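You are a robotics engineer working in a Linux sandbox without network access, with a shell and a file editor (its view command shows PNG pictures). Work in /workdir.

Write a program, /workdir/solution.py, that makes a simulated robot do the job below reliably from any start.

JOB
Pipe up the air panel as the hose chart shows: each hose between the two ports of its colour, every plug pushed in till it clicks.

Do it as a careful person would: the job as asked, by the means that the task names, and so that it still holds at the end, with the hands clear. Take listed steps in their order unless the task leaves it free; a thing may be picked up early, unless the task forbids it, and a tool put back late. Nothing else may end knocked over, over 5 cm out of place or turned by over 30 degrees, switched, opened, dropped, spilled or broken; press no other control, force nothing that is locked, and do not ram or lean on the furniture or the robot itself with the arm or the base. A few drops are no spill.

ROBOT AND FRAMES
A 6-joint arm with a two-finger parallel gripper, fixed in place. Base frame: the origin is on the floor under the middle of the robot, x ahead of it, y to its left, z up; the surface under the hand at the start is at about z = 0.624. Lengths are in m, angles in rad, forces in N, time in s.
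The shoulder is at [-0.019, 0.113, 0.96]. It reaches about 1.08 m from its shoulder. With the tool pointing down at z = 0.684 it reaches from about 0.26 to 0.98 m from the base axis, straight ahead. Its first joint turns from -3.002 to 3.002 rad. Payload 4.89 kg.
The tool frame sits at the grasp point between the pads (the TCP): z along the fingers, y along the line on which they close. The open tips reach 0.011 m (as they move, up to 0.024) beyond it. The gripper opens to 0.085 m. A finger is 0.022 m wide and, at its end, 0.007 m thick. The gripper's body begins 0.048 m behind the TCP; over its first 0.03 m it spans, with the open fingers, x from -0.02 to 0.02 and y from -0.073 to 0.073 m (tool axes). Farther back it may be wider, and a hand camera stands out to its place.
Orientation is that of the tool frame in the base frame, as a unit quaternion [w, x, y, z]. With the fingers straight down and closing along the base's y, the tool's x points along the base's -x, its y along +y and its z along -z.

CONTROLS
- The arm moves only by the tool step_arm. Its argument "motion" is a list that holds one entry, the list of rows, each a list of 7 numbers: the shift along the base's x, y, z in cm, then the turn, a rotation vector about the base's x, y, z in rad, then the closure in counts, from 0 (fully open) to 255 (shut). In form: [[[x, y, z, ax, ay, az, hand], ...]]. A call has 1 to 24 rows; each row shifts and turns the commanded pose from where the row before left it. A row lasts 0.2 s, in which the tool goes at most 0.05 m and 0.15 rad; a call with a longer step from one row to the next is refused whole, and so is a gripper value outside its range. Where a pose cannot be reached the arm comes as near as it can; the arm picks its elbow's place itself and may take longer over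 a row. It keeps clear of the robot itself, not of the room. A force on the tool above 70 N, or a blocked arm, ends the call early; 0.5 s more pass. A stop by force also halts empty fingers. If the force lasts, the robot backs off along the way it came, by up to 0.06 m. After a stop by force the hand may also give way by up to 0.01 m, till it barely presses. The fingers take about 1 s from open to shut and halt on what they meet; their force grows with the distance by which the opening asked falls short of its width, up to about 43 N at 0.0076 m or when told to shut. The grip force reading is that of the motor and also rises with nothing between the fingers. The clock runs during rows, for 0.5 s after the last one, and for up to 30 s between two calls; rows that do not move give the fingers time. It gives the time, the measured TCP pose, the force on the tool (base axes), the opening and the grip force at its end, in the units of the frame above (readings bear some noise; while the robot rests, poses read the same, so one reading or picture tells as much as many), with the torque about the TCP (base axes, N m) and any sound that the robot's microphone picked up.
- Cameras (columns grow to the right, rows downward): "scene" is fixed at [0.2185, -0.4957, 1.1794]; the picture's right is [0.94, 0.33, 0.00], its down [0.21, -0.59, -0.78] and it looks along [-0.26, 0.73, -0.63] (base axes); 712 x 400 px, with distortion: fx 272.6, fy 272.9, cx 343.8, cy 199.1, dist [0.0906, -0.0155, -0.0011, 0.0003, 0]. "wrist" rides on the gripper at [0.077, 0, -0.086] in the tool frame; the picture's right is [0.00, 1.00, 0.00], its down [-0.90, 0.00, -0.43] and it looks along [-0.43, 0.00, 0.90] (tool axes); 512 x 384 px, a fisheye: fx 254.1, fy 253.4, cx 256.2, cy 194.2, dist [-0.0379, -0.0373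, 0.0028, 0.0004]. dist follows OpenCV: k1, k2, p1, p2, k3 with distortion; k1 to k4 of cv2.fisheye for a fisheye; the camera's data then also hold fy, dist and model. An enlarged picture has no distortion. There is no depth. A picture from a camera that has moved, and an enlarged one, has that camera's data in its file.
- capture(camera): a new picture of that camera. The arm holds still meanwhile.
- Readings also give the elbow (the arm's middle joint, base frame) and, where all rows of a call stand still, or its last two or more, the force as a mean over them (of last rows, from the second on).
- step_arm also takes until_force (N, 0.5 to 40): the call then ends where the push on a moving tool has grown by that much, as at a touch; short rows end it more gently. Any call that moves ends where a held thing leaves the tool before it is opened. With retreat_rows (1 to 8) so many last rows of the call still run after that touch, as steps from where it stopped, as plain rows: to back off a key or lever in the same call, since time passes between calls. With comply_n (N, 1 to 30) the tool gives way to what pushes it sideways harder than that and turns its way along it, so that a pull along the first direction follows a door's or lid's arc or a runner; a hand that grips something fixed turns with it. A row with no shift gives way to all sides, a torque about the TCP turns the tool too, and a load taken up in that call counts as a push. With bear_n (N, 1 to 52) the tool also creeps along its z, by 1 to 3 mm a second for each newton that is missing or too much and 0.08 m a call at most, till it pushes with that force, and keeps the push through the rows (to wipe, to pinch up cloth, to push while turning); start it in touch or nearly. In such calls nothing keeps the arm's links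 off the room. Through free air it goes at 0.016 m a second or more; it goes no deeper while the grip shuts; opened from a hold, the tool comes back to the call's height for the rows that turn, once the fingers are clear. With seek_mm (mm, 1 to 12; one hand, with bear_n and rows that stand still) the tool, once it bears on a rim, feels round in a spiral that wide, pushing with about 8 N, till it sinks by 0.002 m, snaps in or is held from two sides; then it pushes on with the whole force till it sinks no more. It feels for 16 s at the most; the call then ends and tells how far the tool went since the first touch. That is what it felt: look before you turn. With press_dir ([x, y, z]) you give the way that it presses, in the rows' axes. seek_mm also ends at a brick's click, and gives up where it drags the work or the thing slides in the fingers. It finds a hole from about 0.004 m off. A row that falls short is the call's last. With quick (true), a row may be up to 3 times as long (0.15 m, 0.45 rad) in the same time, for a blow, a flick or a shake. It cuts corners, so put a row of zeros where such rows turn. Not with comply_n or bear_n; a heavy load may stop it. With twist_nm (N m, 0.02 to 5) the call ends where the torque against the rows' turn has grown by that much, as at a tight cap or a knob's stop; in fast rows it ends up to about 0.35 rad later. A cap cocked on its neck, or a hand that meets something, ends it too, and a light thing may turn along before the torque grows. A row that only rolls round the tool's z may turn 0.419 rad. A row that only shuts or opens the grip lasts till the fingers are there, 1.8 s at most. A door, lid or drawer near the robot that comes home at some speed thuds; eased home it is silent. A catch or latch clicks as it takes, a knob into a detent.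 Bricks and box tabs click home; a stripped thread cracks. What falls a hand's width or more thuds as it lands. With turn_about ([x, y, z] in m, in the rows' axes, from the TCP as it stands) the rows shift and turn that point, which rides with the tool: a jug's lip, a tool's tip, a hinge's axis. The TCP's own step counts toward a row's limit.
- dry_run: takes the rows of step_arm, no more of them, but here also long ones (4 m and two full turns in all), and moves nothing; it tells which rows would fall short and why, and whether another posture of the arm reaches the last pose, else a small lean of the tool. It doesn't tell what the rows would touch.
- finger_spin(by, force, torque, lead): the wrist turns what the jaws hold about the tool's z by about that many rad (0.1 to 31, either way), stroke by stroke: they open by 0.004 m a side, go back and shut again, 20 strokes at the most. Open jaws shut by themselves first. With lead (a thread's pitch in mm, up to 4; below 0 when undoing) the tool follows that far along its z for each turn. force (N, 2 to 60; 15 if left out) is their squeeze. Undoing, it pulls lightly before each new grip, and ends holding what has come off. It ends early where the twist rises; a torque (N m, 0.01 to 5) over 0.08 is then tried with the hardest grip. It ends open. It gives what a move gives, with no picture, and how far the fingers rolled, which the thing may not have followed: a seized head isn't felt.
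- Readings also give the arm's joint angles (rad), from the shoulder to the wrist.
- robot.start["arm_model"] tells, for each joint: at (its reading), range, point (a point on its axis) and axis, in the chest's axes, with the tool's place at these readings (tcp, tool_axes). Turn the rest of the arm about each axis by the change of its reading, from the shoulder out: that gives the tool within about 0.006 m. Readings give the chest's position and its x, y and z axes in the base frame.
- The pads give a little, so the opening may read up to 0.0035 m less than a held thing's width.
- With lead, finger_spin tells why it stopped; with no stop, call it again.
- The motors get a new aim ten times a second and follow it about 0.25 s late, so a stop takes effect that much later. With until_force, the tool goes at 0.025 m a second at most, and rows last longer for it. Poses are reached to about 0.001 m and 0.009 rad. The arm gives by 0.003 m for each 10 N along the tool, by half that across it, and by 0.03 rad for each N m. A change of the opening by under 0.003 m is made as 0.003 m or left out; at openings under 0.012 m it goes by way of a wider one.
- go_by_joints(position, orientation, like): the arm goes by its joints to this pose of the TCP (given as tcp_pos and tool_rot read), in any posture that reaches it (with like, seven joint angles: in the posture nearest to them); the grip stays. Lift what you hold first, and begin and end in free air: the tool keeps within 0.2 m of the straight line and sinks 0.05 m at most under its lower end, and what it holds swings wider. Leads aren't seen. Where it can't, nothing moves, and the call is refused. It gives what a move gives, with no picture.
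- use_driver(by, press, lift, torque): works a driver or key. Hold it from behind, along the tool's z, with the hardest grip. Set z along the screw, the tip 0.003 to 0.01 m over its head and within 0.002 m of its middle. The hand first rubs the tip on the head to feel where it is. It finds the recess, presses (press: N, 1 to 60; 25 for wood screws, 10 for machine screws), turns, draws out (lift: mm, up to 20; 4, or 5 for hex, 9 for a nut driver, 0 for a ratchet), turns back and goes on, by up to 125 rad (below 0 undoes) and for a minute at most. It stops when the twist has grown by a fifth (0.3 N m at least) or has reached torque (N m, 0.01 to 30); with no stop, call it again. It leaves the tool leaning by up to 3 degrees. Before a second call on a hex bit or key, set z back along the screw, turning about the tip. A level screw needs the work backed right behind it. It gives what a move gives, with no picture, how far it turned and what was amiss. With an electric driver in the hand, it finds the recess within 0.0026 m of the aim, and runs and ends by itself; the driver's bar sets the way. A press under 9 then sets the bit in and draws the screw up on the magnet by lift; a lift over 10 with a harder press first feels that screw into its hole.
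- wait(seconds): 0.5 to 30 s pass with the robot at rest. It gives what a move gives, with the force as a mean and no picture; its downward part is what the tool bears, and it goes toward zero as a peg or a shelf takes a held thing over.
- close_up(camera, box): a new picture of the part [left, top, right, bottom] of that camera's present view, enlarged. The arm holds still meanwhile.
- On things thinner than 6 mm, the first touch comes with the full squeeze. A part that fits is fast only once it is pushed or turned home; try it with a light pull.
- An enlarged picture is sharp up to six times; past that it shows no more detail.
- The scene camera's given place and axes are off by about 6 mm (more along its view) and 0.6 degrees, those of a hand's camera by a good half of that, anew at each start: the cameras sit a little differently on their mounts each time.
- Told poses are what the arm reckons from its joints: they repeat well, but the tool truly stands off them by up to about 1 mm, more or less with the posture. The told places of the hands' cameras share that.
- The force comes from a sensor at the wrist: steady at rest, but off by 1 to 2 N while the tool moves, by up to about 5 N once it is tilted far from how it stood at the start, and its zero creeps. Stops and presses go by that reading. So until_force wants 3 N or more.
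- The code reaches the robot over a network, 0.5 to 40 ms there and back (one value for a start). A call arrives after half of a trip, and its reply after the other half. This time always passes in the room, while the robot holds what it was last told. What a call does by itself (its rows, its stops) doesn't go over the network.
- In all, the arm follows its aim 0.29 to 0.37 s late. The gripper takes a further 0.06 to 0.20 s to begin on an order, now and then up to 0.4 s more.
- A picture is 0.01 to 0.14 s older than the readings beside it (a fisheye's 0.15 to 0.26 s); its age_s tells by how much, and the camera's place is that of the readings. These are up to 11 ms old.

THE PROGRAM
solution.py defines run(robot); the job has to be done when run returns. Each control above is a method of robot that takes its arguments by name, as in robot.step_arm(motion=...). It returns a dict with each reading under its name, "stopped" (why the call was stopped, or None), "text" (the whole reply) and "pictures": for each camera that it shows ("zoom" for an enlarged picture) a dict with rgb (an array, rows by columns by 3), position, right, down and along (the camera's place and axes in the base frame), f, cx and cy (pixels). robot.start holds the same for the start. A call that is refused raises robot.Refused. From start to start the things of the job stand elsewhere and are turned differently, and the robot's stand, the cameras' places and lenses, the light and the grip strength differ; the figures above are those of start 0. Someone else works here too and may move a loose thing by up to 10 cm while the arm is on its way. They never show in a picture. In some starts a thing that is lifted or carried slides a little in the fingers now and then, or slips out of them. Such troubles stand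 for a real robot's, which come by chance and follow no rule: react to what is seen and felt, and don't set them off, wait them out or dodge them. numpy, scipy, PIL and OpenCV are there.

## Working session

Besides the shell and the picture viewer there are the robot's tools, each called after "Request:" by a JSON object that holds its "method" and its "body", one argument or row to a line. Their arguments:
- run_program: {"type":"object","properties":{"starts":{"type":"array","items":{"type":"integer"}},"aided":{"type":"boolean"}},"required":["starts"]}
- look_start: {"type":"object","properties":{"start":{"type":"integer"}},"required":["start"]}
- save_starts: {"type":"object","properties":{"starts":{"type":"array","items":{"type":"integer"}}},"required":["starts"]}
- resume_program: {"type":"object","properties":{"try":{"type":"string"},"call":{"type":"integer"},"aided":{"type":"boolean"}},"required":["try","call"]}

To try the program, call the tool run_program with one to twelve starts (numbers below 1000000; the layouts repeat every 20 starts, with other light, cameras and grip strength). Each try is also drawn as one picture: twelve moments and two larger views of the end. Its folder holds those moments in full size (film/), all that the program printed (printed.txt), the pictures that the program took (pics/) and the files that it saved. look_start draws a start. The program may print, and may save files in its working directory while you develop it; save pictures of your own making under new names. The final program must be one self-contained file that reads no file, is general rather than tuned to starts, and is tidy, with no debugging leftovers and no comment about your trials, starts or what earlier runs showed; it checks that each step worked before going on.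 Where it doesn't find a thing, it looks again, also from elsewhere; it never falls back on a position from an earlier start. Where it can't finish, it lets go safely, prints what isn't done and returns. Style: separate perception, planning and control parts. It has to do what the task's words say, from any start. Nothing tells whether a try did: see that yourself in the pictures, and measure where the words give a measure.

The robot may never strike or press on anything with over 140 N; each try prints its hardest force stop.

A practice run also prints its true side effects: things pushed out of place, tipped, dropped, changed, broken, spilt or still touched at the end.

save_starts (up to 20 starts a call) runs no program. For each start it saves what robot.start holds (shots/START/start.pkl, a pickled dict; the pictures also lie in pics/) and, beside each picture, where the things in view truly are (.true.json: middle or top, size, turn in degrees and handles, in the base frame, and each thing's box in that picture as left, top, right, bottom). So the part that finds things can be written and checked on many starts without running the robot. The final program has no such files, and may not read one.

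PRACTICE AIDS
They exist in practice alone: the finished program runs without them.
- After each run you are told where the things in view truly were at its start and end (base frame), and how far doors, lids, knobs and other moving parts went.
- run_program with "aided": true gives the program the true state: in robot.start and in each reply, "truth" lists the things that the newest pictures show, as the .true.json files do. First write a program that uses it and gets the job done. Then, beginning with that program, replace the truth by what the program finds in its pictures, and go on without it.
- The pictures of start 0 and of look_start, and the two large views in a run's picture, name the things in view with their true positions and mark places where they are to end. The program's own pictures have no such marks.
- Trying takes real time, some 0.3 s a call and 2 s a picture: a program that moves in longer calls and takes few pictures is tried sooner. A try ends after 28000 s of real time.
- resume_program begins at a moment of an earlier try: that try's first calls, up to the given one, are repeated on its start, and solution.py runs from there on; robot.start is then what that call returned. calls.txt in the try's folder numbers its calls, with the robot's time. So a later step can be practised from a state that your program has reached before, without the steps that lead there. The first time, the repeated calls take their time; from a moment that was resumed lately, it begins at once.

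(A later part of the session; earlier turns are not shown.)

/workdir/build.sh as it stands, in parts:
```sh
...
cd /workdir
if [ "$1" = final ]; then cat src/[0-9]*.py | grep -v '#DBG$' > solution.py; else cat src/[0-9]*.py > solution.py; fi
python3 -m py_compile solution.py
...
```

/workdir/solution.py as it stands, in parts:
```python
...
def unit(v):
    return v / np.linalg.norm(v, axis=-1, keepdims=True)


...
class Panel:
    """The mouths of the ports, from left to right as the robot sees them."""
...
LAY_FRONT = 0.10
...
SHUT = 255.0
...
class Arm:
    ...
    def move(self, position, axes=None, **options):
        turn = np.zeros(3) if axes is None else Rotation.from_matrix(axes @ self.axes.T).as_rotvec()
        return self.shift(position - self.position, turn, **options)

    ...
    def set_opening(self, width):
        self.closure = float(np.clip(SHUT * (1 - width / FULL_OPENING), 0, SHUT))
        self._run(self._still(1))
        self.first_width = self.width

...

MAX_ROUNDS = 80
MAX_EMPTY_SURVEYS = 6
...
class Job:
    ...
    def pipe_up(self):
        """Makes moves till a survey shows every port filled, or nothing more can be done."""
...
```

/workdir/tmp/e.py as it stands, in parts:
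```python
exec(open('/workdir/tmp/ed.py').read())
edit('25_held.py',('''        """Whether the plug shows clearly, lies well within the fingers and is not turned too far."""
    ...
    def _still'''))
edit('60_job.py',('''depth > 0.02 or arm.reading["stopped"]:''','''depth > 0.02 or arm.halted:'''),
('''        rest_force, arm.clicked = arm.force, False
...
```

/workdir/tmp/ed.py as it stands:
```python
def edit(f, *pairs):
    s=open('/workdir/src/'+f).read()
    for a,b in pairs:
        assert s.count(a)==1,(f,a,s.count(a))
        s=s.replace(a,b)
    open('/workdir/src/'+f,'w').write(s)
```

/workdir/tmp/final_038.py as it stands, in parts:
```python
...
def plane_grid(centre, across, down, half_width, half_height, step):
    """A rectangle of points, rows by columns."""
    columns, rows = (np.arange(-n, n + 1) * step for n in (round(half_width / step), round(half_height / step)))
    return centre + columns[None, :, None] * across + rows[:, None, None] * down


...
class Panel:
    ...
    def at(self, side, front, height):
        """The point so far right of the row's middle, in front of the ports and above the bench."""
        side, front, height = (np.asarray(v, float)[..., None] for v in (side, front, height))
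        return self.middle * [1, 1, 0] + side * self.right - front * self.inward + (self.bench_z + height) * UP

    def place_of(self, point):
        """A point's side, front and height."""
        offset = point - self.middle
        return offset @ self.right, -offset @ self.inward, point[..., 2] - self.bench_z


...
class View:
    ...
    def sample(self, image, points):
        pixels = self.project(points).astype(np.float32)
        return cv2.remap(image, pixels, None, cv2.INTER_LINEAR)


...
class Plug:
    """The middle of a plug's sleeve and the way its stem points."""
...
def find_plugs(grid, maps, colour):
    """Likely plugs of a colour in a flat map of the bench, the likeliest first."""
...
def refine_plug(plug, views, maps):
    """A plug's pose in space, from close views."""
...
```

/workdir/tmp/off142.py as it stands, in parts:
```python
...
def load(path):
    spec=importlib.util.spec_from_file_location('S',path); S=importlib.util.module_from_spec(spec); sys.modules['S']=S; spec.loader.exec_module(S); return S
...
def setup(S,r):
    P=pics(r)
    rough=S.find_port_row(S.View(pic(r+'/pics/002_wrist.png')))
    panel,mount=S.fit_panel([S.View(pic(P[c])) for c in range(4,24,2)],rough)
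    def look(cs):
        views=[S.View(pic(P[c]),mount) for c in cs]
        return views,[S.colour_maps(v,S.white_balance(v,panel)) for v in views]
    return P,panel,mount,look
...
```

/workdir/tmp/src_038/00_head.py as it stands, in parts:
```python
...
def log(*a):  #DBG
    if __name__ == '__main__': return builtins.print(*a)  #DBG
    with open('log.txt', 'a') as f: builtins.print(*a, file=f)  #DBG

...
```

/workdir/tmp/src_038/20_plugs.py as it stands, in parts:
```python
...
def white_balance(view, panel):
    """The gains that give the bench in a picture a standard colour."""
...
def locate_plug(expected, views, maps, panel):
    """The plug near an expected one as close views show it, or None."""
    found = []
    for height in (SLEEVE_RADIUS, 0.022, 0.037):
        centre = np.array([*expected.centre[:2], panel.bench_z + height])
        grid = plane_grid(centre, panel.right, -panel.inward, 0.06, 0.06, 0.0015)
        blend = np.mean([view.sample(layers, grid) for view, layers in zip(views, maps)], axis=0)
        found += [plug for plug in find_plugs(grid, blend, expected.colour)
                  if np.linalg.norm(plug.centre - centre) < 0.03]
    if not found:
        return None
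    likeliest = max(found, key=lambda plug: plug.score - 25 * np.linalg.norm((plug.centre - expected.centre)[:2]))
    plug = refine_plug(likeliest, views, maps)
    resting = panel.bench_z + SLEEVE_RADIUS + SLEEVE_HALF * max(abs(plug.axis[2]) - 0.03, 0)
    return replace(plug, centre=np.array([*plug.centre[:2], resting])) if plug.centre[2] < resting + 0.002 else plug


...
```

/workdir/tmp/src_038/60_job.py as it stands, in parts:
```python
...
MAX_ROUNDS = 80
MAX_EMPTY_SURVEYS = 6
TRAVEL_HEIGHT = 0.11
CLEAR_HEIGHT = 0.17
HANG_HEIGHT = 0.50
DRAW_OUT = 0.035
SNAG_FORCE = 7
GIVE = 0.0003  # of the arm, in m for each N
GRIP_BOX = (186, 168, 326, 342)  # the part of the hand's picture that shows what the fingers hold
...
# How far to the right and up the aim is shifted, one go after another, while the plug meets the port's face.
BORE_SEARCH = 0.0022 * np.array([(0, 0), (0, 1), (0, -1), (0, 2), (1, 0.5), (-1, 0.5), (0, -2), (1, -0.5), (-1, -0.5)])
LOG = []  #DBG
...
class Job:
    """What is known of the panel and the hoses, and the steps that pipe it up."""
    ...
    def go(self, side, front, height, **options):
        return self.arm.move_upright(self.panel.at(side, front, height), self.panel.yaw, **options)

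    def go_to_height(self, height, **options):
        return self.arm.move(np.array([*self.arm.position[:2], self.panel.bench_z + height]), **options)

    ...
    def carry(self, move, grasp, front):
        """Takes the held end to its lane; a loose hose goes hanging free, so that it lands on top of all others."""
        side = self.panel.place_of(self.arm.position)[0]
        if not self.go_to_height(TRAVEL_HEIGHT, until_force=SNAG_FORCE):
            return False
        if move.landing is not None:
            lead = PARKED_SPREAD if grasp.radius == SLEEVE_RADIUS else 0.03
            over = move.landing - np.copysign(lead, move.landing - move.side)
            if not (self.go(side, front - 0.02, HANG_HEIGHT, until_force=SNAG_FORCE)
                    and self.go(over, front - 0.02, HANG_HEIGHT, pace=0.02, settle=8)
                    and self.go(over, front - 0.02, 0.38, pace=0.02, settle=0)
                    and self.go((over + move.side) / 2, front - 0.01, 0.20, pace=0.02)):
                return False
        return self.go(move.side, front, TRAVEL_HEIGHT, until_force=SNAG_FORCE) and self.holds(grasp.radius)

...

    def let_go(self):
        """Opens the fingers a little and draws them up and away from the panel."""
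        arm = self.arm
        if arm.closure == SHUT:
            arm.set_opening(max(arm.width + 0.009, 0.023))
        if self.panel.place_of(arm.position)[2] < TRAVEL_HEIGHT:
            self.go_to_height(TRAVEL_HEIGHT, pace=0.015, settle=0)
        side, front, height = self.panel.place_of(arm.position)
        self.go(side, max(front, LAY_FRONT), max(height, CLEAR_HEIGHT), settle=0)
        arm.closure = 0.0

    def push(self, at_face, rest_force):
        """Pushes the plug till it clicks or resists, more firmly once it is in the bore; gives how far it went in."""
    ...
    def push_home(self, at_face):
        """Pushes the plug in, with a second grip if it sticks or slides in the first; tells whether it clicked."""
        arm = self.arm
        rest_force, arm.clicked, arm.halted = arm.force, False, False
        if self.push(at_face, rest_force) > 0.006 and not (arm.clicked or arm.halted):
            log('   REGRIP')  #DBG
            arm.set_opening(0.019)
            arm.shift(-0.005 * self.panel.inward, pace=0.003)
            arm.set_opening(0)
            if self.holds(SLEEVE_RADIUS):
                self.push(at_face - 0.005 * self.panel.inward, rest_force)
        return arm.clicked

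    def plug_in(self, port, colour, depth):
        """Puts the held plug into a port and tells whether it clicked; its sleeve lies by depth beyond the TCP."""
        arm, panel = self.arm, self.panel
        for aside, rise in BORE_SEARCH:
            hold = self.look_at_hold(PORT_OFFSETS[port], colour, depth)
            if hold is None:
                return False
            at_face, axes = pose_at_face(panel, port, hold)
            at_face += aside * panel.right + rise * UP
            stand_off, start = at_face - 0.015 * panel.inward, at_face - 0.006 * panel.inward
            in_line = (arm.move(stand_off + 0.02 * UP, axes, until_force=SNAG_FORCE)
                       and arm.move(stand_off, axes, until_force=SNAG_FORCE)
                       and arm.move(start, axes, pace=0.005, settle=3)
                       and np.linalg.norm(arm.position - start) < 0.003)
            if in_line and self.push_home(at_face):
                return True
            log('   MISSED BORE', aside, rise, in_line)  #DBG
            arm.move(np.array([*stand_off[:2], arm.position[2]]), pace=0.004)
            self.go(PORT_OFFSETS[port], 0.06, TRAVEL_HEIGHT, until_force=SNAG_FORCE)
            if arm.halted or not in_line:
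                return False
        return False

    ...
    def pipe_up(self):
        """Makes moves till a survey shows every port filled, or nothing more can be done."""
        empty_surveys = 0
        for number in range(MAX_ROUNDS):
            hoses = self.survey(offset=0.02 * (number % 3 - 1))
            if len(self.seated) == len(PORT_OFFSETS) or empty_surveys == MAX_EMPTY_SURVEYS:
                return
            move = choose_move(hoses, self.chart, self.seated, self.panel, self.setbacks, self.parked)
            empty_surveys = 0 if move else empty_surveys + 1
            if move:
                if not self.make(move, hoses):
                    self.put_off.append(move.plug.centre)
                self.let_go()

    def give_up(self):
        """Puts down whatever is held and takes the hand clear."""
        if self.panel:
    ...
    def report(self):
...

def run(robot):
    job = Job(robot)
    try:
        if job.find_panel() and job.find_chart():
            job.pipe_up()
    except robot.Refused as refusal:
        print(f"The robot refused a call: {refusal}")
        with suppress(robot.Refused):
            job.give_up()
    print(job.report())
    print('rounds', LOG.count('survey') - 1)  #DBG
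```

```bash
cd /workdir && python3 - <<'E'
import glob,re
for f in sorted(glob.glob('runs/0[23]*/log.txt')):
    L=open(f).read().split('\n')
    blocks='\n'.join(L).split('STEP')
    for b in blocks:
        if 'MISSED BORE' in b:
            print(f.split('/')[1], b.split('\n')[0][:30])
            for l in b.split('\n'):
                if re.search('plug h|expect|held|MISSED|heard|push|PLUG FAILED',l): print('    ',re.sub(' +',' ',l)[:100])
E
```

```text
020_start62  blue to 2 None from [-0.091  
      plug h 10.0 pitch -14.9 score 1.07 r 7 open 26.0 side 0.0 swerve 0 cost 5.0
      expect [-2.2 -0. 16.5]
      held 17 0.0133 [-0.8 -0. 16.5] pitch -5 margin 0.21 score 3.3
      push [ 0.1 -6.5 0.2] [0. 0. 0.]
      push [-0.2 1.8 1.6] [ 1. -6. 3.2]
      push [-0.4 3.8 1.6] [ 0.9 -7. 5. ]
      push [-0.4 5. 1.7] [ 2.1 -13.4 5.5]
      push [-0.5 5.7 1.4] [ 2. -19. 4.6]
      push [-0.4 6.2 1.1] [ 2. -23. 5.2]
      push [-0.4 6.3 1.1] [ 0.5 -24.7 4. ]
      push [-0.2 6.9 2.2] [-1.5 0.1 0.5]
      push [-0. 7. 2.6] [ -0.6 -15.1 4.7]
      push [-0.4 8. 2. ] [ 0.6 -25.8 5.5]
      push [-0.5 9.5 1.6] [ 0.8 -28.5 4.5]
      push [-0.4 11.2 1. ] [ 0. -28.5 2.9]
      push [-0.5 12.6 1.2] [ -0.1 -29.8 1.7]
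      push [-0.2 13.5 1. ] [ -0.2 -30.4 0.9]
      push [-0.1 14.2 0.9] [ -0.3 -30.4 1. ]
      push [-0.4 14.9 0.8] [ -0.4 -30. 1.1]
      push [-0.3 16. 0.6] [ 0.7 -31.7 1.5]
      MISSED BORE 0.0 0.0 True
      held 18 0.0133 [ 2.6 0. 16.5] pitch -4 margin 0.42 score 3.3
      push [ 0.3 -6.3 -0.4] [0. 0. 0.]
      push [-0.1 2.1 -1.1] [-2.4 -4. -1.1]
      push [-0.2 4.6 -1. ] [-1.3 -5.8 -1.3]
      push [-0.4 6.1 -0.9] [ -0.2 -14.2 1.5]
      push [-0.3 7. -0.9] [ -0.1 -24.8 3.4]
      push [-0.3 7.5 -1.2] [ -0.3 -27.9 4. ]
      push [-0.3 7.6 -1.2] [ 0.7 -30.9 4.1]
      push [-0.1 7.5 0.7] [-0.9 0.7 0.1]
      push [-0.3 7.9 1. ] [ -0.3 -15.1 3.6]
      heard snap 531.7
      push [-0.3 12.2 1.1] [ 0.3 -18.4 4.2]
020_start69  yellow to 7 None from [0.128 
      plug h 9.4 pitch -12.6 score 1.08 r 7 open 26.0 side 0.0 swerve 0 cost 1.0
      expect [-2. -0.1 16.3]
      held 35 0.0133 [-0.8 -0. 16.3] pitch -2 margin 0.30 score 3.1
      push [-0.3 -6.1 0.3] [0. 0. 0.]
      push [-0.3 -1.7 0.4] [ 1.1 -16. 5. ]
      MISSED BORE 0.0 0.0 True
      held 36 0.0133 [-0.6 -0. 16.3] pitch -1 margin 0.24 score 3.0
      push [ 0.4 -5.4 0.4] [0. 0. 0.]
      push [-0.3 1.2 0.2] [-0.4 -3.5 1.8]
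      push [-0.5 3.4 -0.1] [-0.6 -5.5 1.6]
      push [-0.5 5.2 0.2] [ -1.5 -10.2 3. ]
      push [-0.5 6.5 0.3] [ -1. -17.6 3.8]
      heard snap 995.7
      push [-0.6 10.4 0.3] [ -0. -16.8 1.8]
      push [-0.5 10.5 0.3] [ -0.8 -17.5 2.2]
020_start78  black to 0 None from [-0.297 
      plug h 7.0 pitch 0.0 score 1.13 r 7 open 26.0 side 0.0 swerve 0 cost 0.0
      expect [-2.3 -0.2 18.5]
      held 33 0.0132 [-1. 0. 18.5] pitch 10 margin 0.40 score 3.4
      push [-0.3 -6.8 -0.1] [0. 0. 0.]
      push [-0.2 -0.5 -0.1] [ 1.4 -13.4 3.6]
      MISSED BORE 0.0 0.0 True
      held 34 0.0132 [-0.4 0. 18.5] pitch 9 margin 0.46 score 3.3
      push [-0.3 -6.2 0.3] [0. 0. 0.]
      push [-0.3 1.7 -0.1] [-1.2 -2.4 -1.7]
      push [-0.3 5. -0.1] [-1.2 -3.5 -2.3]
      push [-0.2 7.3 -0. ] [ -0.1 -13.8 2.9]
      heard snap 963.8
      push [-0.1 11.8 0.2] [ -0.1 -14.5 3.6]
      push [-0. 12. 0.3] [ -0.6 -17.9 2.7]
029_start102  blue to 2 None from [-0.103  
      plug h 7.8 pitch -5.2 score 1.19 r 7 open 26.0 side 0.0 swerve 0 cost 10.0
      expect [-1.8 -0.2 17.5]
      held 17 0.0132 [-1.2 -0. 17.5] pitch -0 margin 0.49 score 3.5
      push [-1. -6.8 0.2] [0. 0. 0.]
      push [-0.2 0.5 -0.3] [-0.1 -9.5 3.3]
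      push [-0.1 4.3 1. ] [ 1.7 -6. 3.6]
      push [0.2 6.9 0.9] [ 0. -6.6 3.5]
      push [-0.2 7.9 1.3] [ 2.6 -19.8 5.4]
      push [-0.1 9.2 -0. ] [ 1.9 -28.5 5.2]
      push [-0.1 9.5 -0.2] [ 1.4 -30.5 4.3]
      push [-0.1 9.8 -0.3] [ 1.5 -33.6 4.8]
      push [ 0.5 10.1 2. ] [-1.7 -0.1 0.6]
      push [ 0.1 10.8 2.4] [ -0.8 -16. 3.8]
      push [ 0. 11.6 1.9] [ -0.4 -27.8 5.9]
      push [-0. 12. 1.7] [ -0.2 -29.9 4.6]
      push [ 0.1 12.5 1.6] [ 0.3 -31.9 4.1]
      MISSED BORE 0.0 0.0 True
      held 18 0.0132 [-0.6 0. 17.5] pitch 1 margin 0.53 score 3.5
      push [-0.2 -5.9 0.1] [0. 0. 0.]
      push [-0. 2.2 0.3] [ 1.7 -3.4 0.6]
      push [-0.1 4.8 0.2] [ 1.9 -4.7 1.6]
      push [0.1 6.2 0.5] [ 0.9 -16.9 4.5]
      push [0. 6.7 0.4] [ 1.1 -25.3 4.1]
      push [0.1 6.8 0.2] [ 1.2 -26.1 4. ]
      push [0.1 7. 0.1] [ 1.3 -28.8 3.2]
      push [0.4 7.2 2.4] [-0.5 -0.4 0.9]
      push [0.3 8.3 2.6] [ -0.1 -13.5 4.1]
      push [-0. 8.9 2.5] [ 0.5 -25.1 7.1]
      push [-0.1 10. 2.3] [ 0.6 -32. 6.1]
      MISSED BORE 0.0 0.0022 True
      held 19 0.0132 [-1.6 0. 17.5] pitch 1 margin 0.53 score 3.4
      push [ 0.3 -6.1 0.4] [0. 0. 0.]
      push [ 0.2 -3.2 -0.4] [ 3.2 -18.1 3.6]
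      MISSED BORE 0.0 -0.0022 True
      held 20 0.0132 [-1. 0. 17.5] pitch 1 margin 0.45 score 3.4
      push [-0.3 -5.5 -0.2] [0. 0. 0.]
      push [ 0.2 2. -0.2] [ 0.1 -4.7 1.7]
      push [ 0.1 2.2 -0.1] [ 0.5 -9.4 3.3]
      push [0.2 2.9 0.2] [ 0.5 -11.7 3.4]
      MISSED BORE 0.0 0.0044 True
      held 21 0.0132 [-1.6 0. 17.5] pitch 1 margin 0.39 score 3.5
      push [ 0.5 -6.4 -0. ] [0. 0. 0.]
      push [-0.3 -3.4 -0.2] [ 0.8 -19.2 4.4]
      MISSED BORE 0.0022 0.0011 True
      held 22 0.0132 [-1.2 0. 17.5] pitch 1 margin 0.43 score 3.4
      push [ 0.4 -5.9 0.4] [0. 0. 0.]
      push [-0.4 -3.4 -0.2] [ 1.1 -22. 5.9]
      MISSED BORE -0.0022 0.0011 True
      held 23 0.0132 [-2. 0. 17.5] pitch 1 margin 0.41 score 3.4
      push [-0.1 -6. 0.6] [0. 0. 0.]
      push [-1. -2.8 0.3] [ 0.8 -18.5 4.6]
      MISSED BORE 0.0 -0.0044 True
      held 24 0.0132 [-1.6 0. 17.5] pitch 1 margin 0.45 score 3.4
      push [-0.1 -6.6 0.3] [0. 0. 0.]
      push [-0.2 -3.2 -0.4] [ 0.4 -22.1 6. ]
      MISSED BORE 0.0022 -0.0011 True
      held 25 0.0132 [-1.4 0. 17.5] pitch 1 margin 0.41 score 3.4
      push [-0.2 -6.5 0.2] [0. 0. 0.]
      push [-0.4 -3.4 -0.6] [ 2.3 -20.6 3.8]
      MISSED BORE -0.0022 -0.0011 True
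      PLUG FAILED
029_start1027  orange to 4 None from [-0.147
      plug h 14.3 pitch 6.8 score 1.44 r 7 open 20.5 side -1.8 swerve 0 cost 22.1
      expect [-2.1 -0.3 16.7]
      held 35 0.0133 [-0.2 0. 16.7] pitch 1 margin 0.41 score 3.3
      push [-0.3 -5.8 -0.4] [0. 0. 0.]
      push [-0.5 -2.2 -0.3] [ 0.3 -13.2 2.1]
      MISSED BORE 0.0 0.0 True
      held 36 0.0133 [-0. 0. 16.7] pitch 1 margin 0.47 score 3.3
      push [ 0.3 -6.1 0.6] [0. 0. 0.]
      push [-0.2 2.3 0.5] [-0.2 -3.3 1.2]
      push [-0.4 4.8 0.6] [-1.4 -5. 1.3]
      push [-0.4 7.9 0.7] [-0.4 -9.4 2.7]
      heard snap 1020.3
      push [-0.3 10.7 1. ] [ -0. -15.8 4.3]
      push [-0.2 10.8 1. ] [ -0.7 -19. 5.4]
029_start1046  yellow to 5 None from [-0.036
      plug h 10.3 pitch -16.4 score 0.99 r 7 open 26.0 side 0.0 swerve 0 cost 0.0
      expect [-1.9 0.4 16. ]
      held 29 0.0132 [ 0.4 0. 16. ] pitch -4 margin 0.35 score 3.1
      push [ 0.3 -5.7 -0.5] [0. 0. 0.]
      push [ 0.2 -2.8 -0.5] [ 1. -16.7 4.4]
      MISSED BORE 0.0 0.0 True
      held 30 0.0132 [ 0.4 0. 16. ] pitch -3 margin 0.29 score 3.1
      push [-0.3 -5.7 -0. ] [0. 0. 0.]
      push [0.1 2.1 0.4] [ 2.4 -3.3 1.5]
      push [0.2 3.6 0.2] [ 1.8 -7.1 3.9]
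      push [0. 5. 0.5] [ 3.4 -10.9 3. ]
      push [0.2 6.4 0.5] [ 3.8 -15.9 4.6]
      heard snap 806.3
      push [ 0.3 10.5 0.4] [ 1.4 -15.7 1.5]
      push [ 0.3 10.6 0.5] [ 2. -18.7 2.5]
029_start1088  yellow to 7 -0.12 from [-0.23
      plug h 7.0 pitch -0.5 score 1.39 r 7 open 26.0 side 0.0 swerve 0 cost 0.0
      expect [-2.4 0.3 18.2]
      held 10 0.0135 [-0.6 0. 18.2] pitch 7 margin 0.30 score 3.3
      push [ 0.6 -5.7 -0.2] [0. 0. 0.]
      push [ 0.3 -0. -0.5] [-1.3 -9.2 3.4]
      push [ 0.2 0.1 -0.4] [ 0.1 -13.2 4.4]
      MISSED BORE 0.0 0.0 True
      held 11 0.0135 [-0.4 0. 18.2] pitch 7 margin 0.33 score 3.3
      push [-0. -6. 0.] [0. 0. 0.]
      push [-0.5 2.1 -1. ] [ 1.2 -1. -2.4]
      push [-0.3 4.7 -1. ] [ 1.5 -2.7 -1.8]
      push [-0.2 8.7 -0.9] [ 1. -9. -0.4]
      heard snap 310.3
      push [-0.4 12.1 -0.6] [ 0.3 -13.6 0.8]
      push [-0.3 12.2 -0.5] [ -0.1 -17.6 1.8]
029_start1088  yellow to 5 None from [-0.088
      plug h 7.8 pitch -5.5 score 1.23 r 7 open 26.0 side 0.0 swerve 0 cost 0.0
      expect [-1.9 -0.3 17. ]
      held 14 0.0135 [ 1.6 0. 17. ] pitch 1 margin 0.43 score 3.3
      push [-0.3 -6.9 -0.1] [0. 0. 0.]
      push [ 0.1 -2.2 0.4] [ 1.4 -14.6 4.8]
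      MISSED BORE 0.0 0.0 True
      held 15 0.0135 [ 1.6 0. 17. ] pitch 1 margin 0.49 score 3.2
      push [ 0.3 -6.2 -0.5] [0. 0. 0.]
      push [-0. 3.1 -0.2] [-1.7 -3. 0.1]
      push [ 0.1 4.9 -0.2] [-1.8 -7.1 1.4]
      push [-0.3 6.7 -0.1] [ -0.6 -14.8 3.2]
      heard snap 403.9
      push [-0.1 10.4 -0.1] [ 0.4 -15.6 2.8]
      push [-0. 10.8 -0.1] [ -1. -16.1 3.2]
      push [-0.1 11. -0. ] [ 0.7 -20.1 4.4]
030_start1046  yellow to 5 None from [-0.042
      plug h 10.2 pitch -16.2 score 0.98 r 7 open 26.0 side 0.0 swerve 0 cost 0.0
      expect [-2. -0.2 17.1]
      held 29 0.0132 [-1.4 -0. 17.1] pitch -3 margin 0.40 score 3.1
      push [-0.6 -6.4 0.2] [0. 0. 0.]
      push [-0.1 -2.5 0.6] [ 1.5 -17.1 6.8]
      MISSED BORE 0.0 0.0 True
      held 30 0.0132 [-1.2 -0. 17.1] pitch -2 margin 0.41 score 3.1
      push [-0.8 -6.2 -0.2] [0. 0. 0.]
      push [0.1 2.2 0.1] [ 1.8 -2.8 1.4]
      push [0.1 4.5 0.2] [ 1.8 -7.4 2.8]
      push [0.1 5.8 0.2] [ 2.3 -12.9 4.4]
      push [0.2 8.2 0.3] [ 2.6 -15.7 1.9]
      heard snap 808.5
      push [-0. 10.4 0.4] [ 1.5 -25.6 4.8]
037_start1112  black to 3 -0.38 from [0.087 
      plug h 7.0 pitch 0.7 score 1.38 r 7 open 26.0 side 0.0 swerve 0 cost 0.0
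      expect [-1.8 0.2 17.9]
      held 24 0.0137 [-0.2 0. 17.9] pitch 7 margin 0.36 score 3.4
      push [ 0.1 -5.3 -0.1] [0. 0. 0.]
      push [-0.4 -0.4 -0.1] [ 0.6 -10. 3.8]
      push [-0.3 -0.3 0. ] [ 0.3 -12.7 4.3]
      MISSED BORE 0.0 0.0 True
      held 25 0.0137 [-0. 0. 17.9] pitch 7 margin 0.43 score 3.4
      push [ 0.2 -5.7 -0.4] [0. 0. 0.]
      push [ 0. 2.2 -0.8] [ 1.5 -4. 1.6]
      push [-0.1 4. -0.9] [ 1.3 -6.2 1.7]
      push [ 0.1 6.4 -0.5] [ 1. -11.1 2. ]
      push [ 0.1 9.9 -0.3] [ 1.7 -17.1 2.8]
      heard snap 535.3
      push [ 0.1 12.5 -0.3] [ 1.4 -22.7 4.4]
037_start67  orange to 4 None from [-0.149
      plug h 14.6 pitch 7.1 score 1.49 r 7 open 21.0 side -2.0 swerve 0 cost 16.4
      expect [-2.7 0.3 15.3]
      held 38 0.0132 [-0.4 0. 15.3] pitch 1 margin 0.34 score 3.2
      push [ 0.1 -5.9 0.1] [0. 0. 0.]
      push [ 0.4 -2.8 -0.3] [ 1.3 -18.1 4.8]
      MISSED BORE 0.0 0.0 True
      held 39 0.0132 [-0.2 -0. 15.3] pitch -0 margin 0.26 score 3.1
      push [-0.2 -6.7 -0.5] [0. 0. 0.]
      push [-0.4 1.4 0.2] [-0.9 -5.5 2.2]
      push [-0.5 2.9 0.1] [-0.7 -6.8 2.3]
      push [-0.5 3.2 0.3] [ -1.1 -15.4 4.4]
      MISSED BORE 0.0 0.0022 True
      held 40 0.0132 [-0.4 0. 15.3] pitch 2 margin 0.36 score 3.2
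      push [ 0.8 -5.6 0.5] [0. 0. 0.]
      push [ 0.4 -2.7 0.8] [ -0.9 -17.8 5. ]
      MISSED BORE 0.0 -0.0022 True
      held 41 0.0132 [-0.6 0. 15.3] pitch 3 margin 0.27 score 3.1
      push [-0.5 -5.5 0.1] [0. 0. 0.]
      push [-0.6 1.8 -0.5] [-0.5 -3.3 -1.5]
      push [-0.7 3.7 -0.8] [-0.6 -3.8 -1.6]
      push [-0.7 6.7 -0.7] [-0.5 -9.5 1.9]
      heard snap 1128.7
      push [-0.6 10.4 -0.4] [ 1.1 -14. 1.6]
      push [-0.4 10.5 -0.3] [ -0.8 -17.9 2.7]
```

```bash
cd /workdir && python3 - <<'E'
import sys; sys.path.insert(0,'tmp')
from off142 import *
np.set_printoptions(precision=4,suppress=True)
S=load('tmp/final_038.py')
P,panel,mount,look=setup(S,'runs/039_start142')
views,maps=look(range(758,764,2))
for h in np.arange(0.007,0.09,0.0075):
    c=panel.at(0.2505,0.0965,h)
    grid=S.plane_grid(c,panel.right,-panel.inward,0.06,0.06,0.0015)
    blend=np.mean([v.sample(l,grid) for v,l in zip(views,maps)],axis=0)
    print('%.3f'%h,[(np.array(panel.place_of(p.centre)),round(p.score,2)) for p in S.find_plugs(grid,blend,2)])
p=S.refine_plug(S.Plug(2,panel.at(0.2505,0.0965,0.007),panel.right),views,maps)
print(np.array(panel.place_of(p.centre)),p.axis,p.score)
ims=[cv2.imread(P[c]) for c in (758,760,762)]
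ims2=[cv2.imread(P[c]) for c in (609,652,733)]
print(ims[0].shape,ims2[0].shape)
cv2.imwrite('tmp/o.png',np.vstack([np.hstack([cv2.resize(i,(500,500)) for i in ims]),np.hstack([cv2.resize(i,(500,620)) for i in ims2])]))
E
```

```text
0.007 []
0.014 []
0.022 []
0.029 []
0.037 []
0.044 []
0.052 []
0.059 []
0.067 []
0.074 []
0.082 []
0.089 []
[0.2518 0.0989 0.0174] [ 0.7755 -0.252  -0.5788] 1.1259879730311064
(512, 512, 3) (512, 512, 3)
```

View /workdir/tmp/o.png

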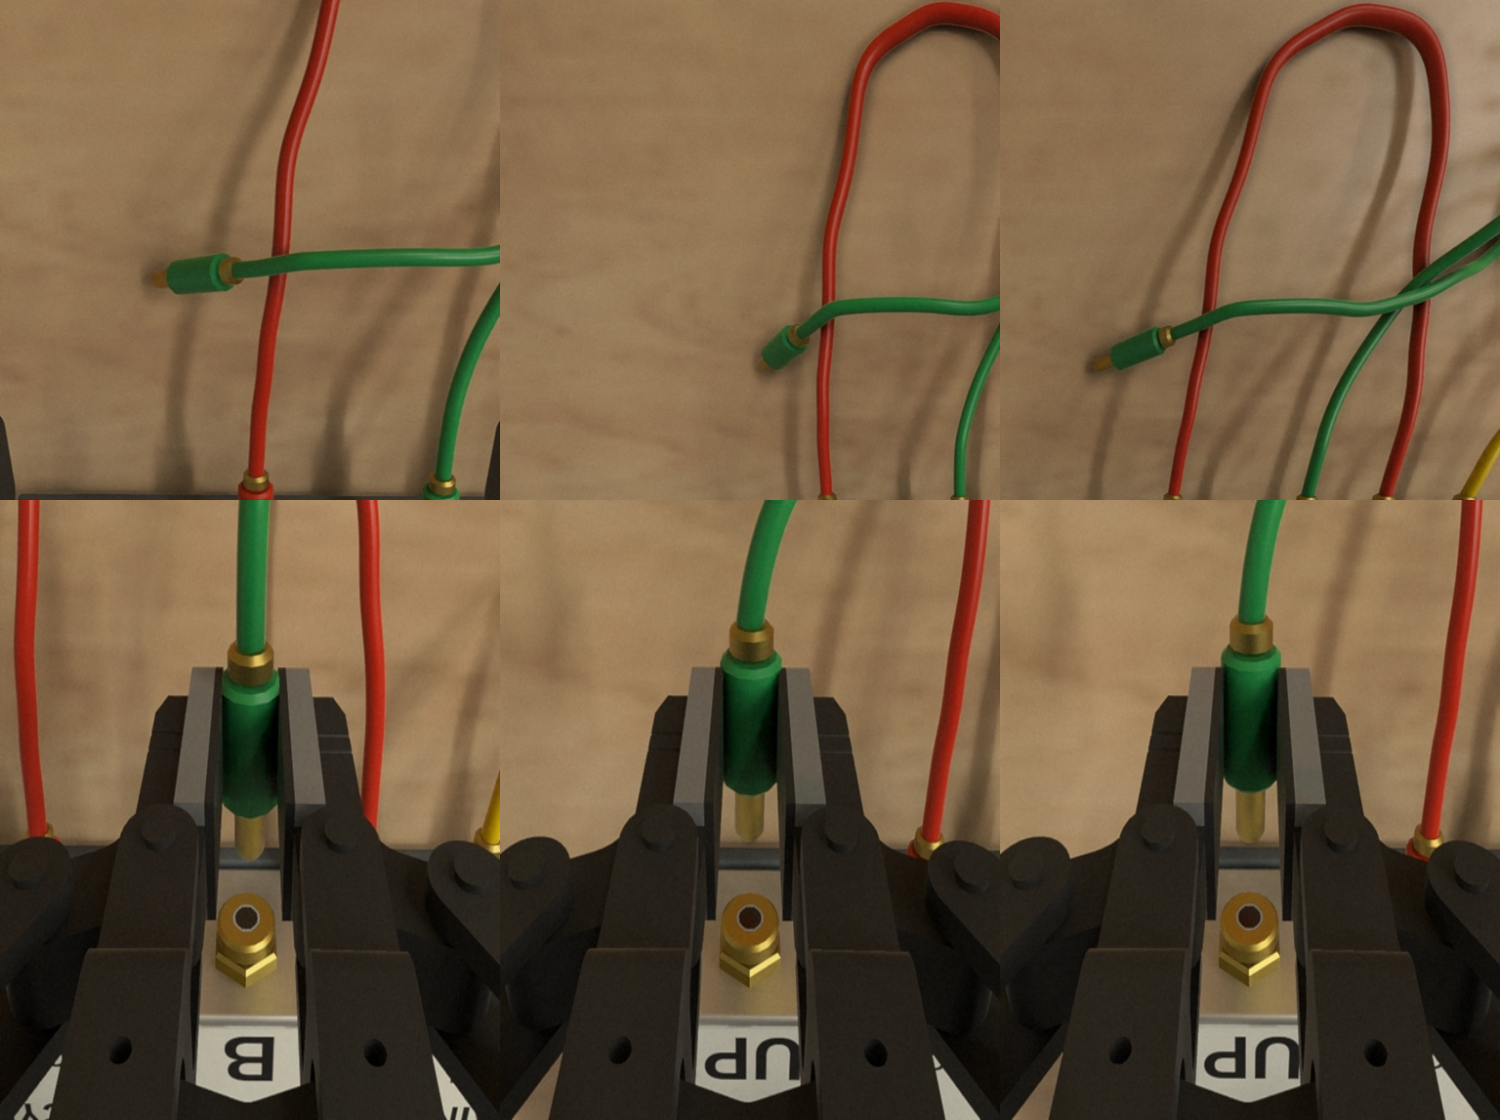

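```bash
cd /workdir && grep -n "CLEAR_HEIGHT\|let_go" src/*.py && sed -n '/^def locate_plug/,/^def solid/p' src/20_plugs.py && python3 - <<'E'
exec(open('tmp/ed.py').read())
edit('20_plugs.py',
("""    if not found:
        return None
    likeliest = max(found, key=lambda plug: plug.score - 25 * np.linalg.norm((plug.centre - expected.centre)[:2]))
    plug = refine_plug(likeliest, views, maps)
""","""    found.sort(key=lambda plug: 25 * np.linalg.norm((plug.centre - expected.centre)[:2]) - plug.score)
    plug = refine_plug(found[0] if found else expected, views, maps)
    if not found and plug.score < 0.7:
        return None
"""))
edit('60_job.py',
("CLEAR_HEIGHT = 0.17\n","CLEAR_HEIGHT = 0.28  # out of the reach of a hose that is plugged in at both ends\n"),
("np.array([(0, 0), (0, 1), (0, -1), (0, 2), (1, 0.5), (-1, 0.5), (0, -2), (1, -0.5), (-1, -0.5)])",
 "np.array([(0, 0), (0, 1), (0, 3), (0, -2), (2, 1), (-2, 1), (0, 5), (0, -4), (2, -1), (-2, -1)])"),
("BORE_SEARCH = 0.0022 *","BORE_SEARCH = 0.0011 *"),
("and self.go(over, front - 0.02, HANG_HEIGHT, pace=0.02, settle=8)","and self.go(over, front - 0.02, HANG_HEIGHT, settle=8, until_force=SNAG_FORCE)"),
('''        """Opens the fingers a little and draws them up and away from the panel."""
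        arm = self.arm
        if arm.closure == SHUT:
            arm.set_opening(max(arm.width + 0.009, 0.023))
        if self.panel.place_of(arm.position)[2] < TRAVEL_HEIGHT:
            self.go_to_height(TRAVEL_HEIGHT, pace=0.015, settle=0)
        side, front, height = self.panel.place_of(arm.position)
        self.go(side, max(front, LAY_FRONT), max(height, CLEAR_HEIGHT), settle=0)
        arm.closure = 0.0
''','''        """Opens the fingers and takes them clear, giving way to a hose that catches them; tells whether it did."""
        arm = self.arm
        if arm.closure == SHUT:
            arm.set_opening(max(arm.width + 0.009, 0.023))
        for _ in range(MAX_SNAGS):
            if self.rise(**({"until_force": SNAG_FORCE} if arm.closure else {})):
                arm.closure = 0.0
                return True
            log('   CAUGHT', np.round(self.panel.place_of(arm.position), 3), arm.force)  #DBG
            side, front, height = self.panel.place_of(arm.position + SLACK * unit(arm.force))
            self.arm.move(self.panel.at(side, max(front, 0.03), max(height, TRAVEL_HEIGHT)), pace=0.01)
        return False
'''),
('''    def let_go(self):
''','''    def rise(self, **options):
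        """Draws the hand up and then away from the panel."""
        side, front, height = self.panel.place_of(self.arm.position)
        return ((height >= TRAVEL_HEIGHT or self.go_to_height(TRAVEL_HEIGHT, settle=0, **options))
                and self.go(side, max(front, LAY_FRONT), max(height, CLEAR_HEIGHT), settle=0, **options))

    def let_go(self):
'''),
("MAX_EMPTY_SURVEYS = 6\n","MAX_EMPTY_SURVEYS = 6\nMAX_SNAGS = 8\n"),
("DRAW_OUT = 0.035\n","DRAW_OUT = 0.035\nSLACK = 0.05\n"),
('''        """Pushes the plug in, with a second grip if it sticks or slides in the first; tells whether it clicked."""
''','''        """Pushes the plug in, with a second grip if it sticks or slides; gives how far the first push took it."""
'''),
('''        if self.push(at_face, rest_force) > 0.006 and not (arm.clicked or arm.halted):
''','''        went = self.push(at_face, rest_force)
        if went > 0.006 and not (arm.clicked or arm.halted):
'''),
('''                self.push(at_face - 0.005 * self.panel.inward, rest_force)
        return arm.clicked
''','''                self.push(at_face - 0.005 * self.panel.inward, rest_force)
        return went
'''),
('''        """Puts the held plug into a port and tells whether it clicked; its sleeve lies by depth beyond the TCP."""
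''','''        """Puts the held plug into a port and tells whether it clicked; its sleeve lies by depth beyond the TCP.

        The camera looks down on the tip at 45 degrees, so a tip that meets the port's face early hangs that much lower.
        """
'''),
('''            if in_line and self.push_home(at_face):
                return True
''','''            if in_line:
                depth -= min(self.push_home(at_face), 0)
                if arm.clicked:
                    return True
'''),
('''                    self.put_off.append(move.plug.centre)
                self.let_go()
''','''                    self.put_off.append(move.plug.centre)
                if not self.let_go():
                    print("A hose has caught on the open fingers and does not come off.")
                    return
'''))
E
cat > tmp/probe.py <<'E'
import sys; sys.path.insert(0,'tmp')
import subprocess
from off142 import *
subprocess.run('./build.sh',shell=True)
S=load('tmp/final_038.py')
P,panel,mount,look=setup(S,sys.argv[1])
gain=S.white_balance(look([38])[0][0],panel)
body=open(sys.argv[2]).read()
open('solution.py','a').write('''

def run(robot):
    job = Job(robot); arm = job.arm
    wide = robot.capture(camera="wrist")
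    robot.start["pictures"] = wide["pictures"]
    job.panel = panel = Panel(np.array(%r)); arm.mount = np.array(%r); job.gain = np.array(%r)
    job.chart = {3: [0, 3], 5: [1, 4], 1: [2, 6], 0: [5, 7], 4: [8, 10], 2: [9, 11]}
%s
    print(job.report())
'''%(panel.ports.tolist(),mount.tolist(),gain.tolist(),body))
E
cat > tmp/b1.txt <<'E'
    job.seated = {p: c for c, ps in job.chart.items() for p in ps if p != 11}
    arm.closure = SHUT
    if job.plug_in(11, 2, 0.0165): job.seated[11] = 2
    print(job.let_go())
E
python3 tmp/probe.py runs/039_start142 tmp/b1.txt; tail -12 solution.py | cut -c1-150
```

```text
src/60_job.py:10:CLEAR_HEIGHT = 0.17
src/60_job.py:191:    def let_go(self):
src/60_job.py:199:        self.go(side, max(front, LAY_FRONT), max(height, CLEAR_HEIGHT), settle=0)
src/60_job.py:317:                self.let_go()
src/60_job.py:324:            self.let_go()
def locate_plug(expected, views, maps, panel):
    """The plug near an expected one as close views show it, or None."""
    found = []
    for height in (SLEEVE_RADIUS, 0.022, 0.037):
        centre = np.array([*expected.centre[:2], panel.bench_z + height])
        grid = plane_grid(centre, panel.right, -panel.inward, 0.06, 0.06, 0.0015)
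        blend = np.mean([view.sample(layers, grid) for view, layers in zip(views, maps)], axis=0)
        found += [plug for plug in find_plugs(grid, blend, expected.colour)
                  if np.linalg.norm(plug.centre - centre) < 0.03]
    if not found:
        return None
    likeliest = max(found, key=lambda plug: plug.score - 25 * np.linalg.norm((plug.centre - expected.centre)[:2]))
    plug = refine_plug(likeliest, views, maps)
    resting = panel.bench_z + SLEEVE_RADIUS + SLEEVE_HALF * max(abs(plug.axis[2]) - 0.03, 0)
    return replace(plug, centre=np.array([*plug.centre[:2], resting])) if plug.centre[2] < resting + 0.002 else plug


def solid_points(centre, views, maps, panel):
unused []
def run(robot):
    job = Job(robot); arm = job.arm
    wide = robot.capture(camera="wrist")
    robot.start["pictures"] = wide["pictures"]
    job.panel = panel = Panel(np.array([[0.4352177311189957, 0.8167863572055971, 0.6744130782718475], [0.46407393571874206, 0.7890858255121878, 0.6744
    job.chart = {3: [0, 3], 5: [1, 4], 1: [2, 6], 0: [5, 7], 4: [8, 10], 2: [9, 11]}
    job.seated = {p: c for c, ps in job.chart.items() for p in ps if p != 11}
    arm.closure = SHUT
    if job.plug_in(11, 2, 0.0165): job.seated[11] = 2
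    print(job.let_go())

    print(job.report())
```

Request:
{"method": "resume_program", "body": {
  "try": "039_start142",
  "call": 648
}}

```text
start 142: the program ran to its end; ended at 1243 s after 28 calls; force stops 0; side effects: none; picture: runs/042_start142/film.png
truly, at the start (base frame, m): yellow hose middle [0.278, 0.707, 0.633]; yellow plug middle [0.385, 0.793, 0.636], turned -65.0 degrees; yellow plug middle [0.412, 0.735, 0.636], turned -65.0 degrees; blue hose middle [0.42, 0.507, 0.634]; blue plug middle [0.418, 0.645, 0.636], turned -13.0 degrees; blue plug middle [0.477, 0.629, 0.636], turned -10.0 degrees; green hose middle [0.478, 0.452, 0.634]; green plug middle [0.516, 0.572, 0.636], turned -34.0 degrees; green plug middle [0.566, 0.566, 0.636], turned -28.0 degrees; black hose middle [0.559, 0.415, 0.633]; black plug middle [0.622, 0.537, 0.636], turned -41.0 degrees; black plug middle [0.67, 0.494, 0.636], turned -41.0 degrees; red hose middle [0.615, 0.328, 0.634]; red plug middle [0.698, 0.433, 0.636], turned -48.0 degrees; red plug middle [0.709, 0.419, 0.636], turned -36.0 degrees; orange hose middle [0.693, 0.303, 0.635]
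truly, at the end (base frame, m): yellow hose middle [0.603, 0.499, 0.662]; yellow plug middle [0.619, 0.632, 0.674], turned -42.0 degrees; yellow plug middle [0.697, 0.557, 0.674], turned -46.0 degrees; blue hose middle [0.514, 0.576, 0.654]; blue plug middle [0.489, 0.757, 0.674], turned -42.0 degrees; blue plug middle [0.669, 0.584, 0.674], turned -42.0 degrees; green hose middle [0.699, 0.408, 0.664]; green plug middle [0.849, 0.411, 0.674], turned -45.0 degrees; green plug middle [0.756, 0.501, 0.674], turned 137.0 degrees; black hose middle [0.397, 0.667, 0.654]; black plug middle [0.431, 0.813, 0.674], turned -43.0 degrees; black plug middle [0.539, 0.709, 0.674], turned -45.0 degrees; red hose middle [0.677, 0.396, 0.652]; red plug middle [0.806, 0.453, 0.674], turned 136.0 degrees; red plug middle [0.727, 0.529, 0.674], turned 137.0 degrees; orange hose middle [0.436, 0.631, 0.656]
True
Done: every plug clicked into its port and is seen there.
```

```bash
cd /workdir && cat runs/042_start142/log.txt | cut -c1-150
```

```text
   held 1 0.0132 [ 4.4  0.  16.5] pitch -1 margin 0.38 score 3.3
   colour 1.0
      push [ 0.1 -5.8 -0.5] [0. 0. 0.]
      push [ 0.5 -4.5 -0.2] [ -3.5 -22.6   5.6]
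   MISSED BORE 0.0 0.0 True
   held 2 0.0132 [ 0.4  0.  21. ] pitch 2 margin 0.46 score 3.4
   colour 1.0
      push [ 0.8 -6.1  0. ] [0. 0. 0.]
      push [0.5 2.1 0.2] [-1.4 -2.4  1.2]
      push [-0.1  4.5  0.5] [-1.6 -3.9  1.9]
      push [-0.   7.6  0.5] [ -1.3 -10.6   1.4]
      heard snap 1228.1
      push [ 0.  12.   0.4] [ -1.3 -11.6   2.8]
      push [ 0.  12.7  0.5] [ -1.2 -18.7   2.9]
```

```bash
cd /workdir && cat > tmp/b2.txt <<'E'
    job.seated = {p: c for c, ps in job.chart.items() for p in ps if p != 11}
    arm.closure = SHUT
    if job.let_go(): job.pipe_up()
E
python3 tmp/probe.py runs/039_start142 tmp/b2.txt; sed -i 's/^MAX_ROUNDS = 80/MAX_ROUNDS = 12/' solution.py
```

```text
unused []
```

Request:
{"method": "resume_program", "body": {
  "try": "039_start142",
  "call": 829
}}

```text
start 142: the program ran to its end; ended at 1813 s after 201 calls; force stops 0; side effects: none; picture: runs/043_start142/film.png
truly, at the start (base frame, m): yellow hose middle [0.278, 0.707, 0.633]; yellow plug middle [0.385, 0.793, 0.636], turned -65.0 degrees; yellow plug middle [0.412, 0.735, 0.636], turned -65.0 degrees; blue hose middle [0.42, 0.507, 0.634]; blue plug middle [0.418, 0.645, 0.636], turned -13.0 degrees; blue plug middle [0.477, 0.629, 0.636], turned -10.0 degrees; green hose middle [0.478, 0.452, 0.634]; green plug middle [0.516, 0.572, 0.636], turned -34.0 degrees; green plug middle [0.566, 0.566, 0.636], turned -28.0 degrees; black hose middle [0.559, 0.415, 0.633]; black plug middle [0.622, 0.537, 0.636], turned -41.0 degrees; black plug middle [0.67, 0.494, 0.636], turned -41.0 degrees; red hose middle [0.615, 0.328, 0.634]; red plug middle [0.698, 0.433, 0.636], turned -48.0 degrees; red plug middle [0.709, 0.419,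 0.636], turned -36.0 degrees; orange hose middle [0.693, 0.303, 0.635]
truly, at the end (base frame, m): yellow hose middle [0.593, 0.497, 0.662]; yellow plug middle [0.619, 0.632, 0.674], turned -42.0 degrees; yellow plug middle [0.697, 0.557, 0.674], turned -46.0 degrees; blue hose middle [0.517, 0.576, 0.655]; blue plug middle [0.489, 0.757, 0.674], turned -42.0 degrees; blue plug middle [0.669, 0.584, 0.674], turned -42.0 degrees; green hose middle [0.697, 0.41, 0.667]; green plug middle [0.849, 0.411, 0.674], turned -45.0 degrees; green plug middle [0.755, 0.501, 0.674], turned 137.0 degrees; black hose middle [0.397, 0.667, 0.654]; black plug middle [0.431, 0.813, 0.674], turned -43.0 degrees; black plug middle [0.539, 0.709, 0.674], turned -45.0 degrees; red hose middle [0.677, 0.396, 0.653]; red plug middle [0.806, 0.453, 0.674], turned 136.0 degrees; red plug middle [0.727, 0.529, 0.674], turned 137.0 degrees; orange hose middle [0.437, 0.631, 0.655]
Done: every plug clicked into its port and is seen there.
```

```bash
cd /workdir && cat runs/043_start142/log.txt | cut -c1-170
```

```text
      stop stopped in row 1: the force on the tool changed by as much as was aske 1504.2 [-1.1  5.  -3.4] z 0.744
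   CAUGHT [0.236 0.152 0.114] [-1.1  5.  -3.4]
      stop stopped in row 3: the force on the tool changed by as much as was aske 1509.9 [-0.2  3.7 -5.1] z 0.807
   CAUGHT [0.203 0.13  0.178] [-0.2  3.7 -5.1]
survey 1 gre(0.247 0.023 -59 0.40) sits 0.8 0.8 1.1 1.1 1.0 0.8 0.9 0.8 1.2 1.0 1.0
STEP green to 11 None from [0.248 0.023 0.007] 1530.7
   look 2
   plug h 33.2 pitch -33.5 score 1.05 None
   PUT OFF
survey 3 gre(0.246 0.023 -59 0.49) sits 0.8 0.9 1.1 1.1 1.0 0.9 0.9 0.7 1.0 1.1 1.0
STEP green to 11 None from [0.246 0.023 0.007] 1553.0
   look 4
   plug h 32.7 pitch -33.3 score 1.06 None
   PUT OFF
survey 5 gre(0.245 0.023 -59 0.53) sits 0.8 0.9 1.1 1.1 0.9 0.9 0.9 0.8 1.1 1.1 1.0
STEP green to 11 None from [0.245 0.023 0.007] 1575.3
   look 6
   plug h 32.8 pitch -33.4 score 1.04 None
   PUT OFF
survey 7 gre(0.247 0.023 -59 0.38) sits 0.8 0.9 1.1 1.0 1.0 0.8 1.0 0.7 1.0 1.1 1.1
STEP green to None None from [0.094 0.138 0.003] 1596.8
   look 8
   plug h 3.0 pitch -0.0 score 0.00 r 3 open 18.0 side 0.0 swerve 0 cost 24.2
   CLEARING 0.3 None
   touch at [ 0.2 -0.2 -2.7] height 70.9 w 0.0176 [-0.7 -0.3 -0.9]
   shut 0.0048 height 71.9 [-0.22  0.18 -1.28]
   expect [-2.3 40.6 69. ]
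      stop stopped in row 3: the force on the tool changed by as much as was aske 1618.8 [ 4.87  4.58 -4.16] z 0.735
   CARRY FAILED 0.0048
      stop stopped in row 3: the force on the tool changed by as much as was aske 1622.8 [0.8 0.8 0.6] z 0.662
survey 9 gre(0.246 0.029 -59 0.56) sits 0.8 0.9 1.1 1.0 0.9 0.8 0.9 0.6 1.0 1.1 0.8
STEP green to 11 None from [0.246 0.029 0.007] 1647.5
   look 10
   plug h 33.8 pitch -32.0 score 1.10 None
   PUT OFF
survey 11 gre(0.246 0.029 -59 0.63) sits 0.8 0.9 1.1 1.0 0.9 0.9 0.9 0.8 1.0 1.0 1.0
STEP green to None None from [0.103 0.175 0.003] 1669.8
   look 12
   plug h 3.0 pitch -0.0 score 0.00 r 3 open 18.0 side 0.0 swerve 0 cost 23.2
   CLEARING 0.36 None
   touch at [ 0.3  0.7 -0.7] height 24.3 w 0.0181 [-2.2 -0.8  3.4]
   shut 0.0048 height 24.3 [-1.18 -0.16  1.86]
   expect [-8.9 30.9 21.2]
      stop stopped in row 10: the force on the tool changed by as much as was ask 1706.8 [-2.2  4.9 -2.4] z 0.739
   CARRY FAILED 0.0043
      stop stopped in row 3: the force on the tool changed by as much as was aske 1710.5 [-0.6  3.9 -0.6] z 0.670
survey 13 gre(0.303 0.141 -59 1.27) sits 0.8 0.8 1.1 0.9 1.0 0.8 0.9 0.7 1.1 1.0 1.0
STEP green to 11 None from [0.303 0.142 0.007] 1734.5
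   look 14
   plug h 9.0 pitch -10.8 score 1.35 r 7 open 26.0 side 0.0 swerve 0 cost 0.0
   touch at [ 0.3 -0.6 -3.2] height 24.2 w 0.026 [-0.6  0.6  0.1]
   shut 0.0132 height 25.3 [-0.66  0.59 -0.83]
   expect [-2.1 -0.5 16.2]
   held 15 0.0132 [-0.8 -0.  16.2] pitch -12 margin 0.26 score 3.1
   colour 1.0
      push [ 0.2 -6.3  0.4] [0. 0. 0.]
      push [0.1 2.5 0.1] [-0.4 -2.1 -0.9]
      push [-0.2  5.6 -0.1] [-1.2 -4.4 -0.5]
      push [-0.2  8.4  0.3] [-1.5 -9.9  0.5]
      heard snap 1786.3
      push [-0.  12.8  0.1] [ -2.6 -11.4   0.8]
      push [ 0.1 13.2  0.2] [ -2.4 -20.2   0.8]
survey 16  sits 0.8 0.9 1.1 1.0 0.9 0.9 1.0 0.8 1.0 1.0 1.1 0.9
```

```bash
cd /workdir && cat > tmp/b3.txt <<'E'
    job.seated = {p: c for c, ps in job.chart.items() for p in ps if p != 11}
    job.pipe_up()
E
python3 tmp/probe.py runs/039_start142 tmp/b3.txt; sed -i 's/^MAX_ROUNDS = 80/MAX_ROUNDS = 12/' solution.py
```

```text
unused []
```

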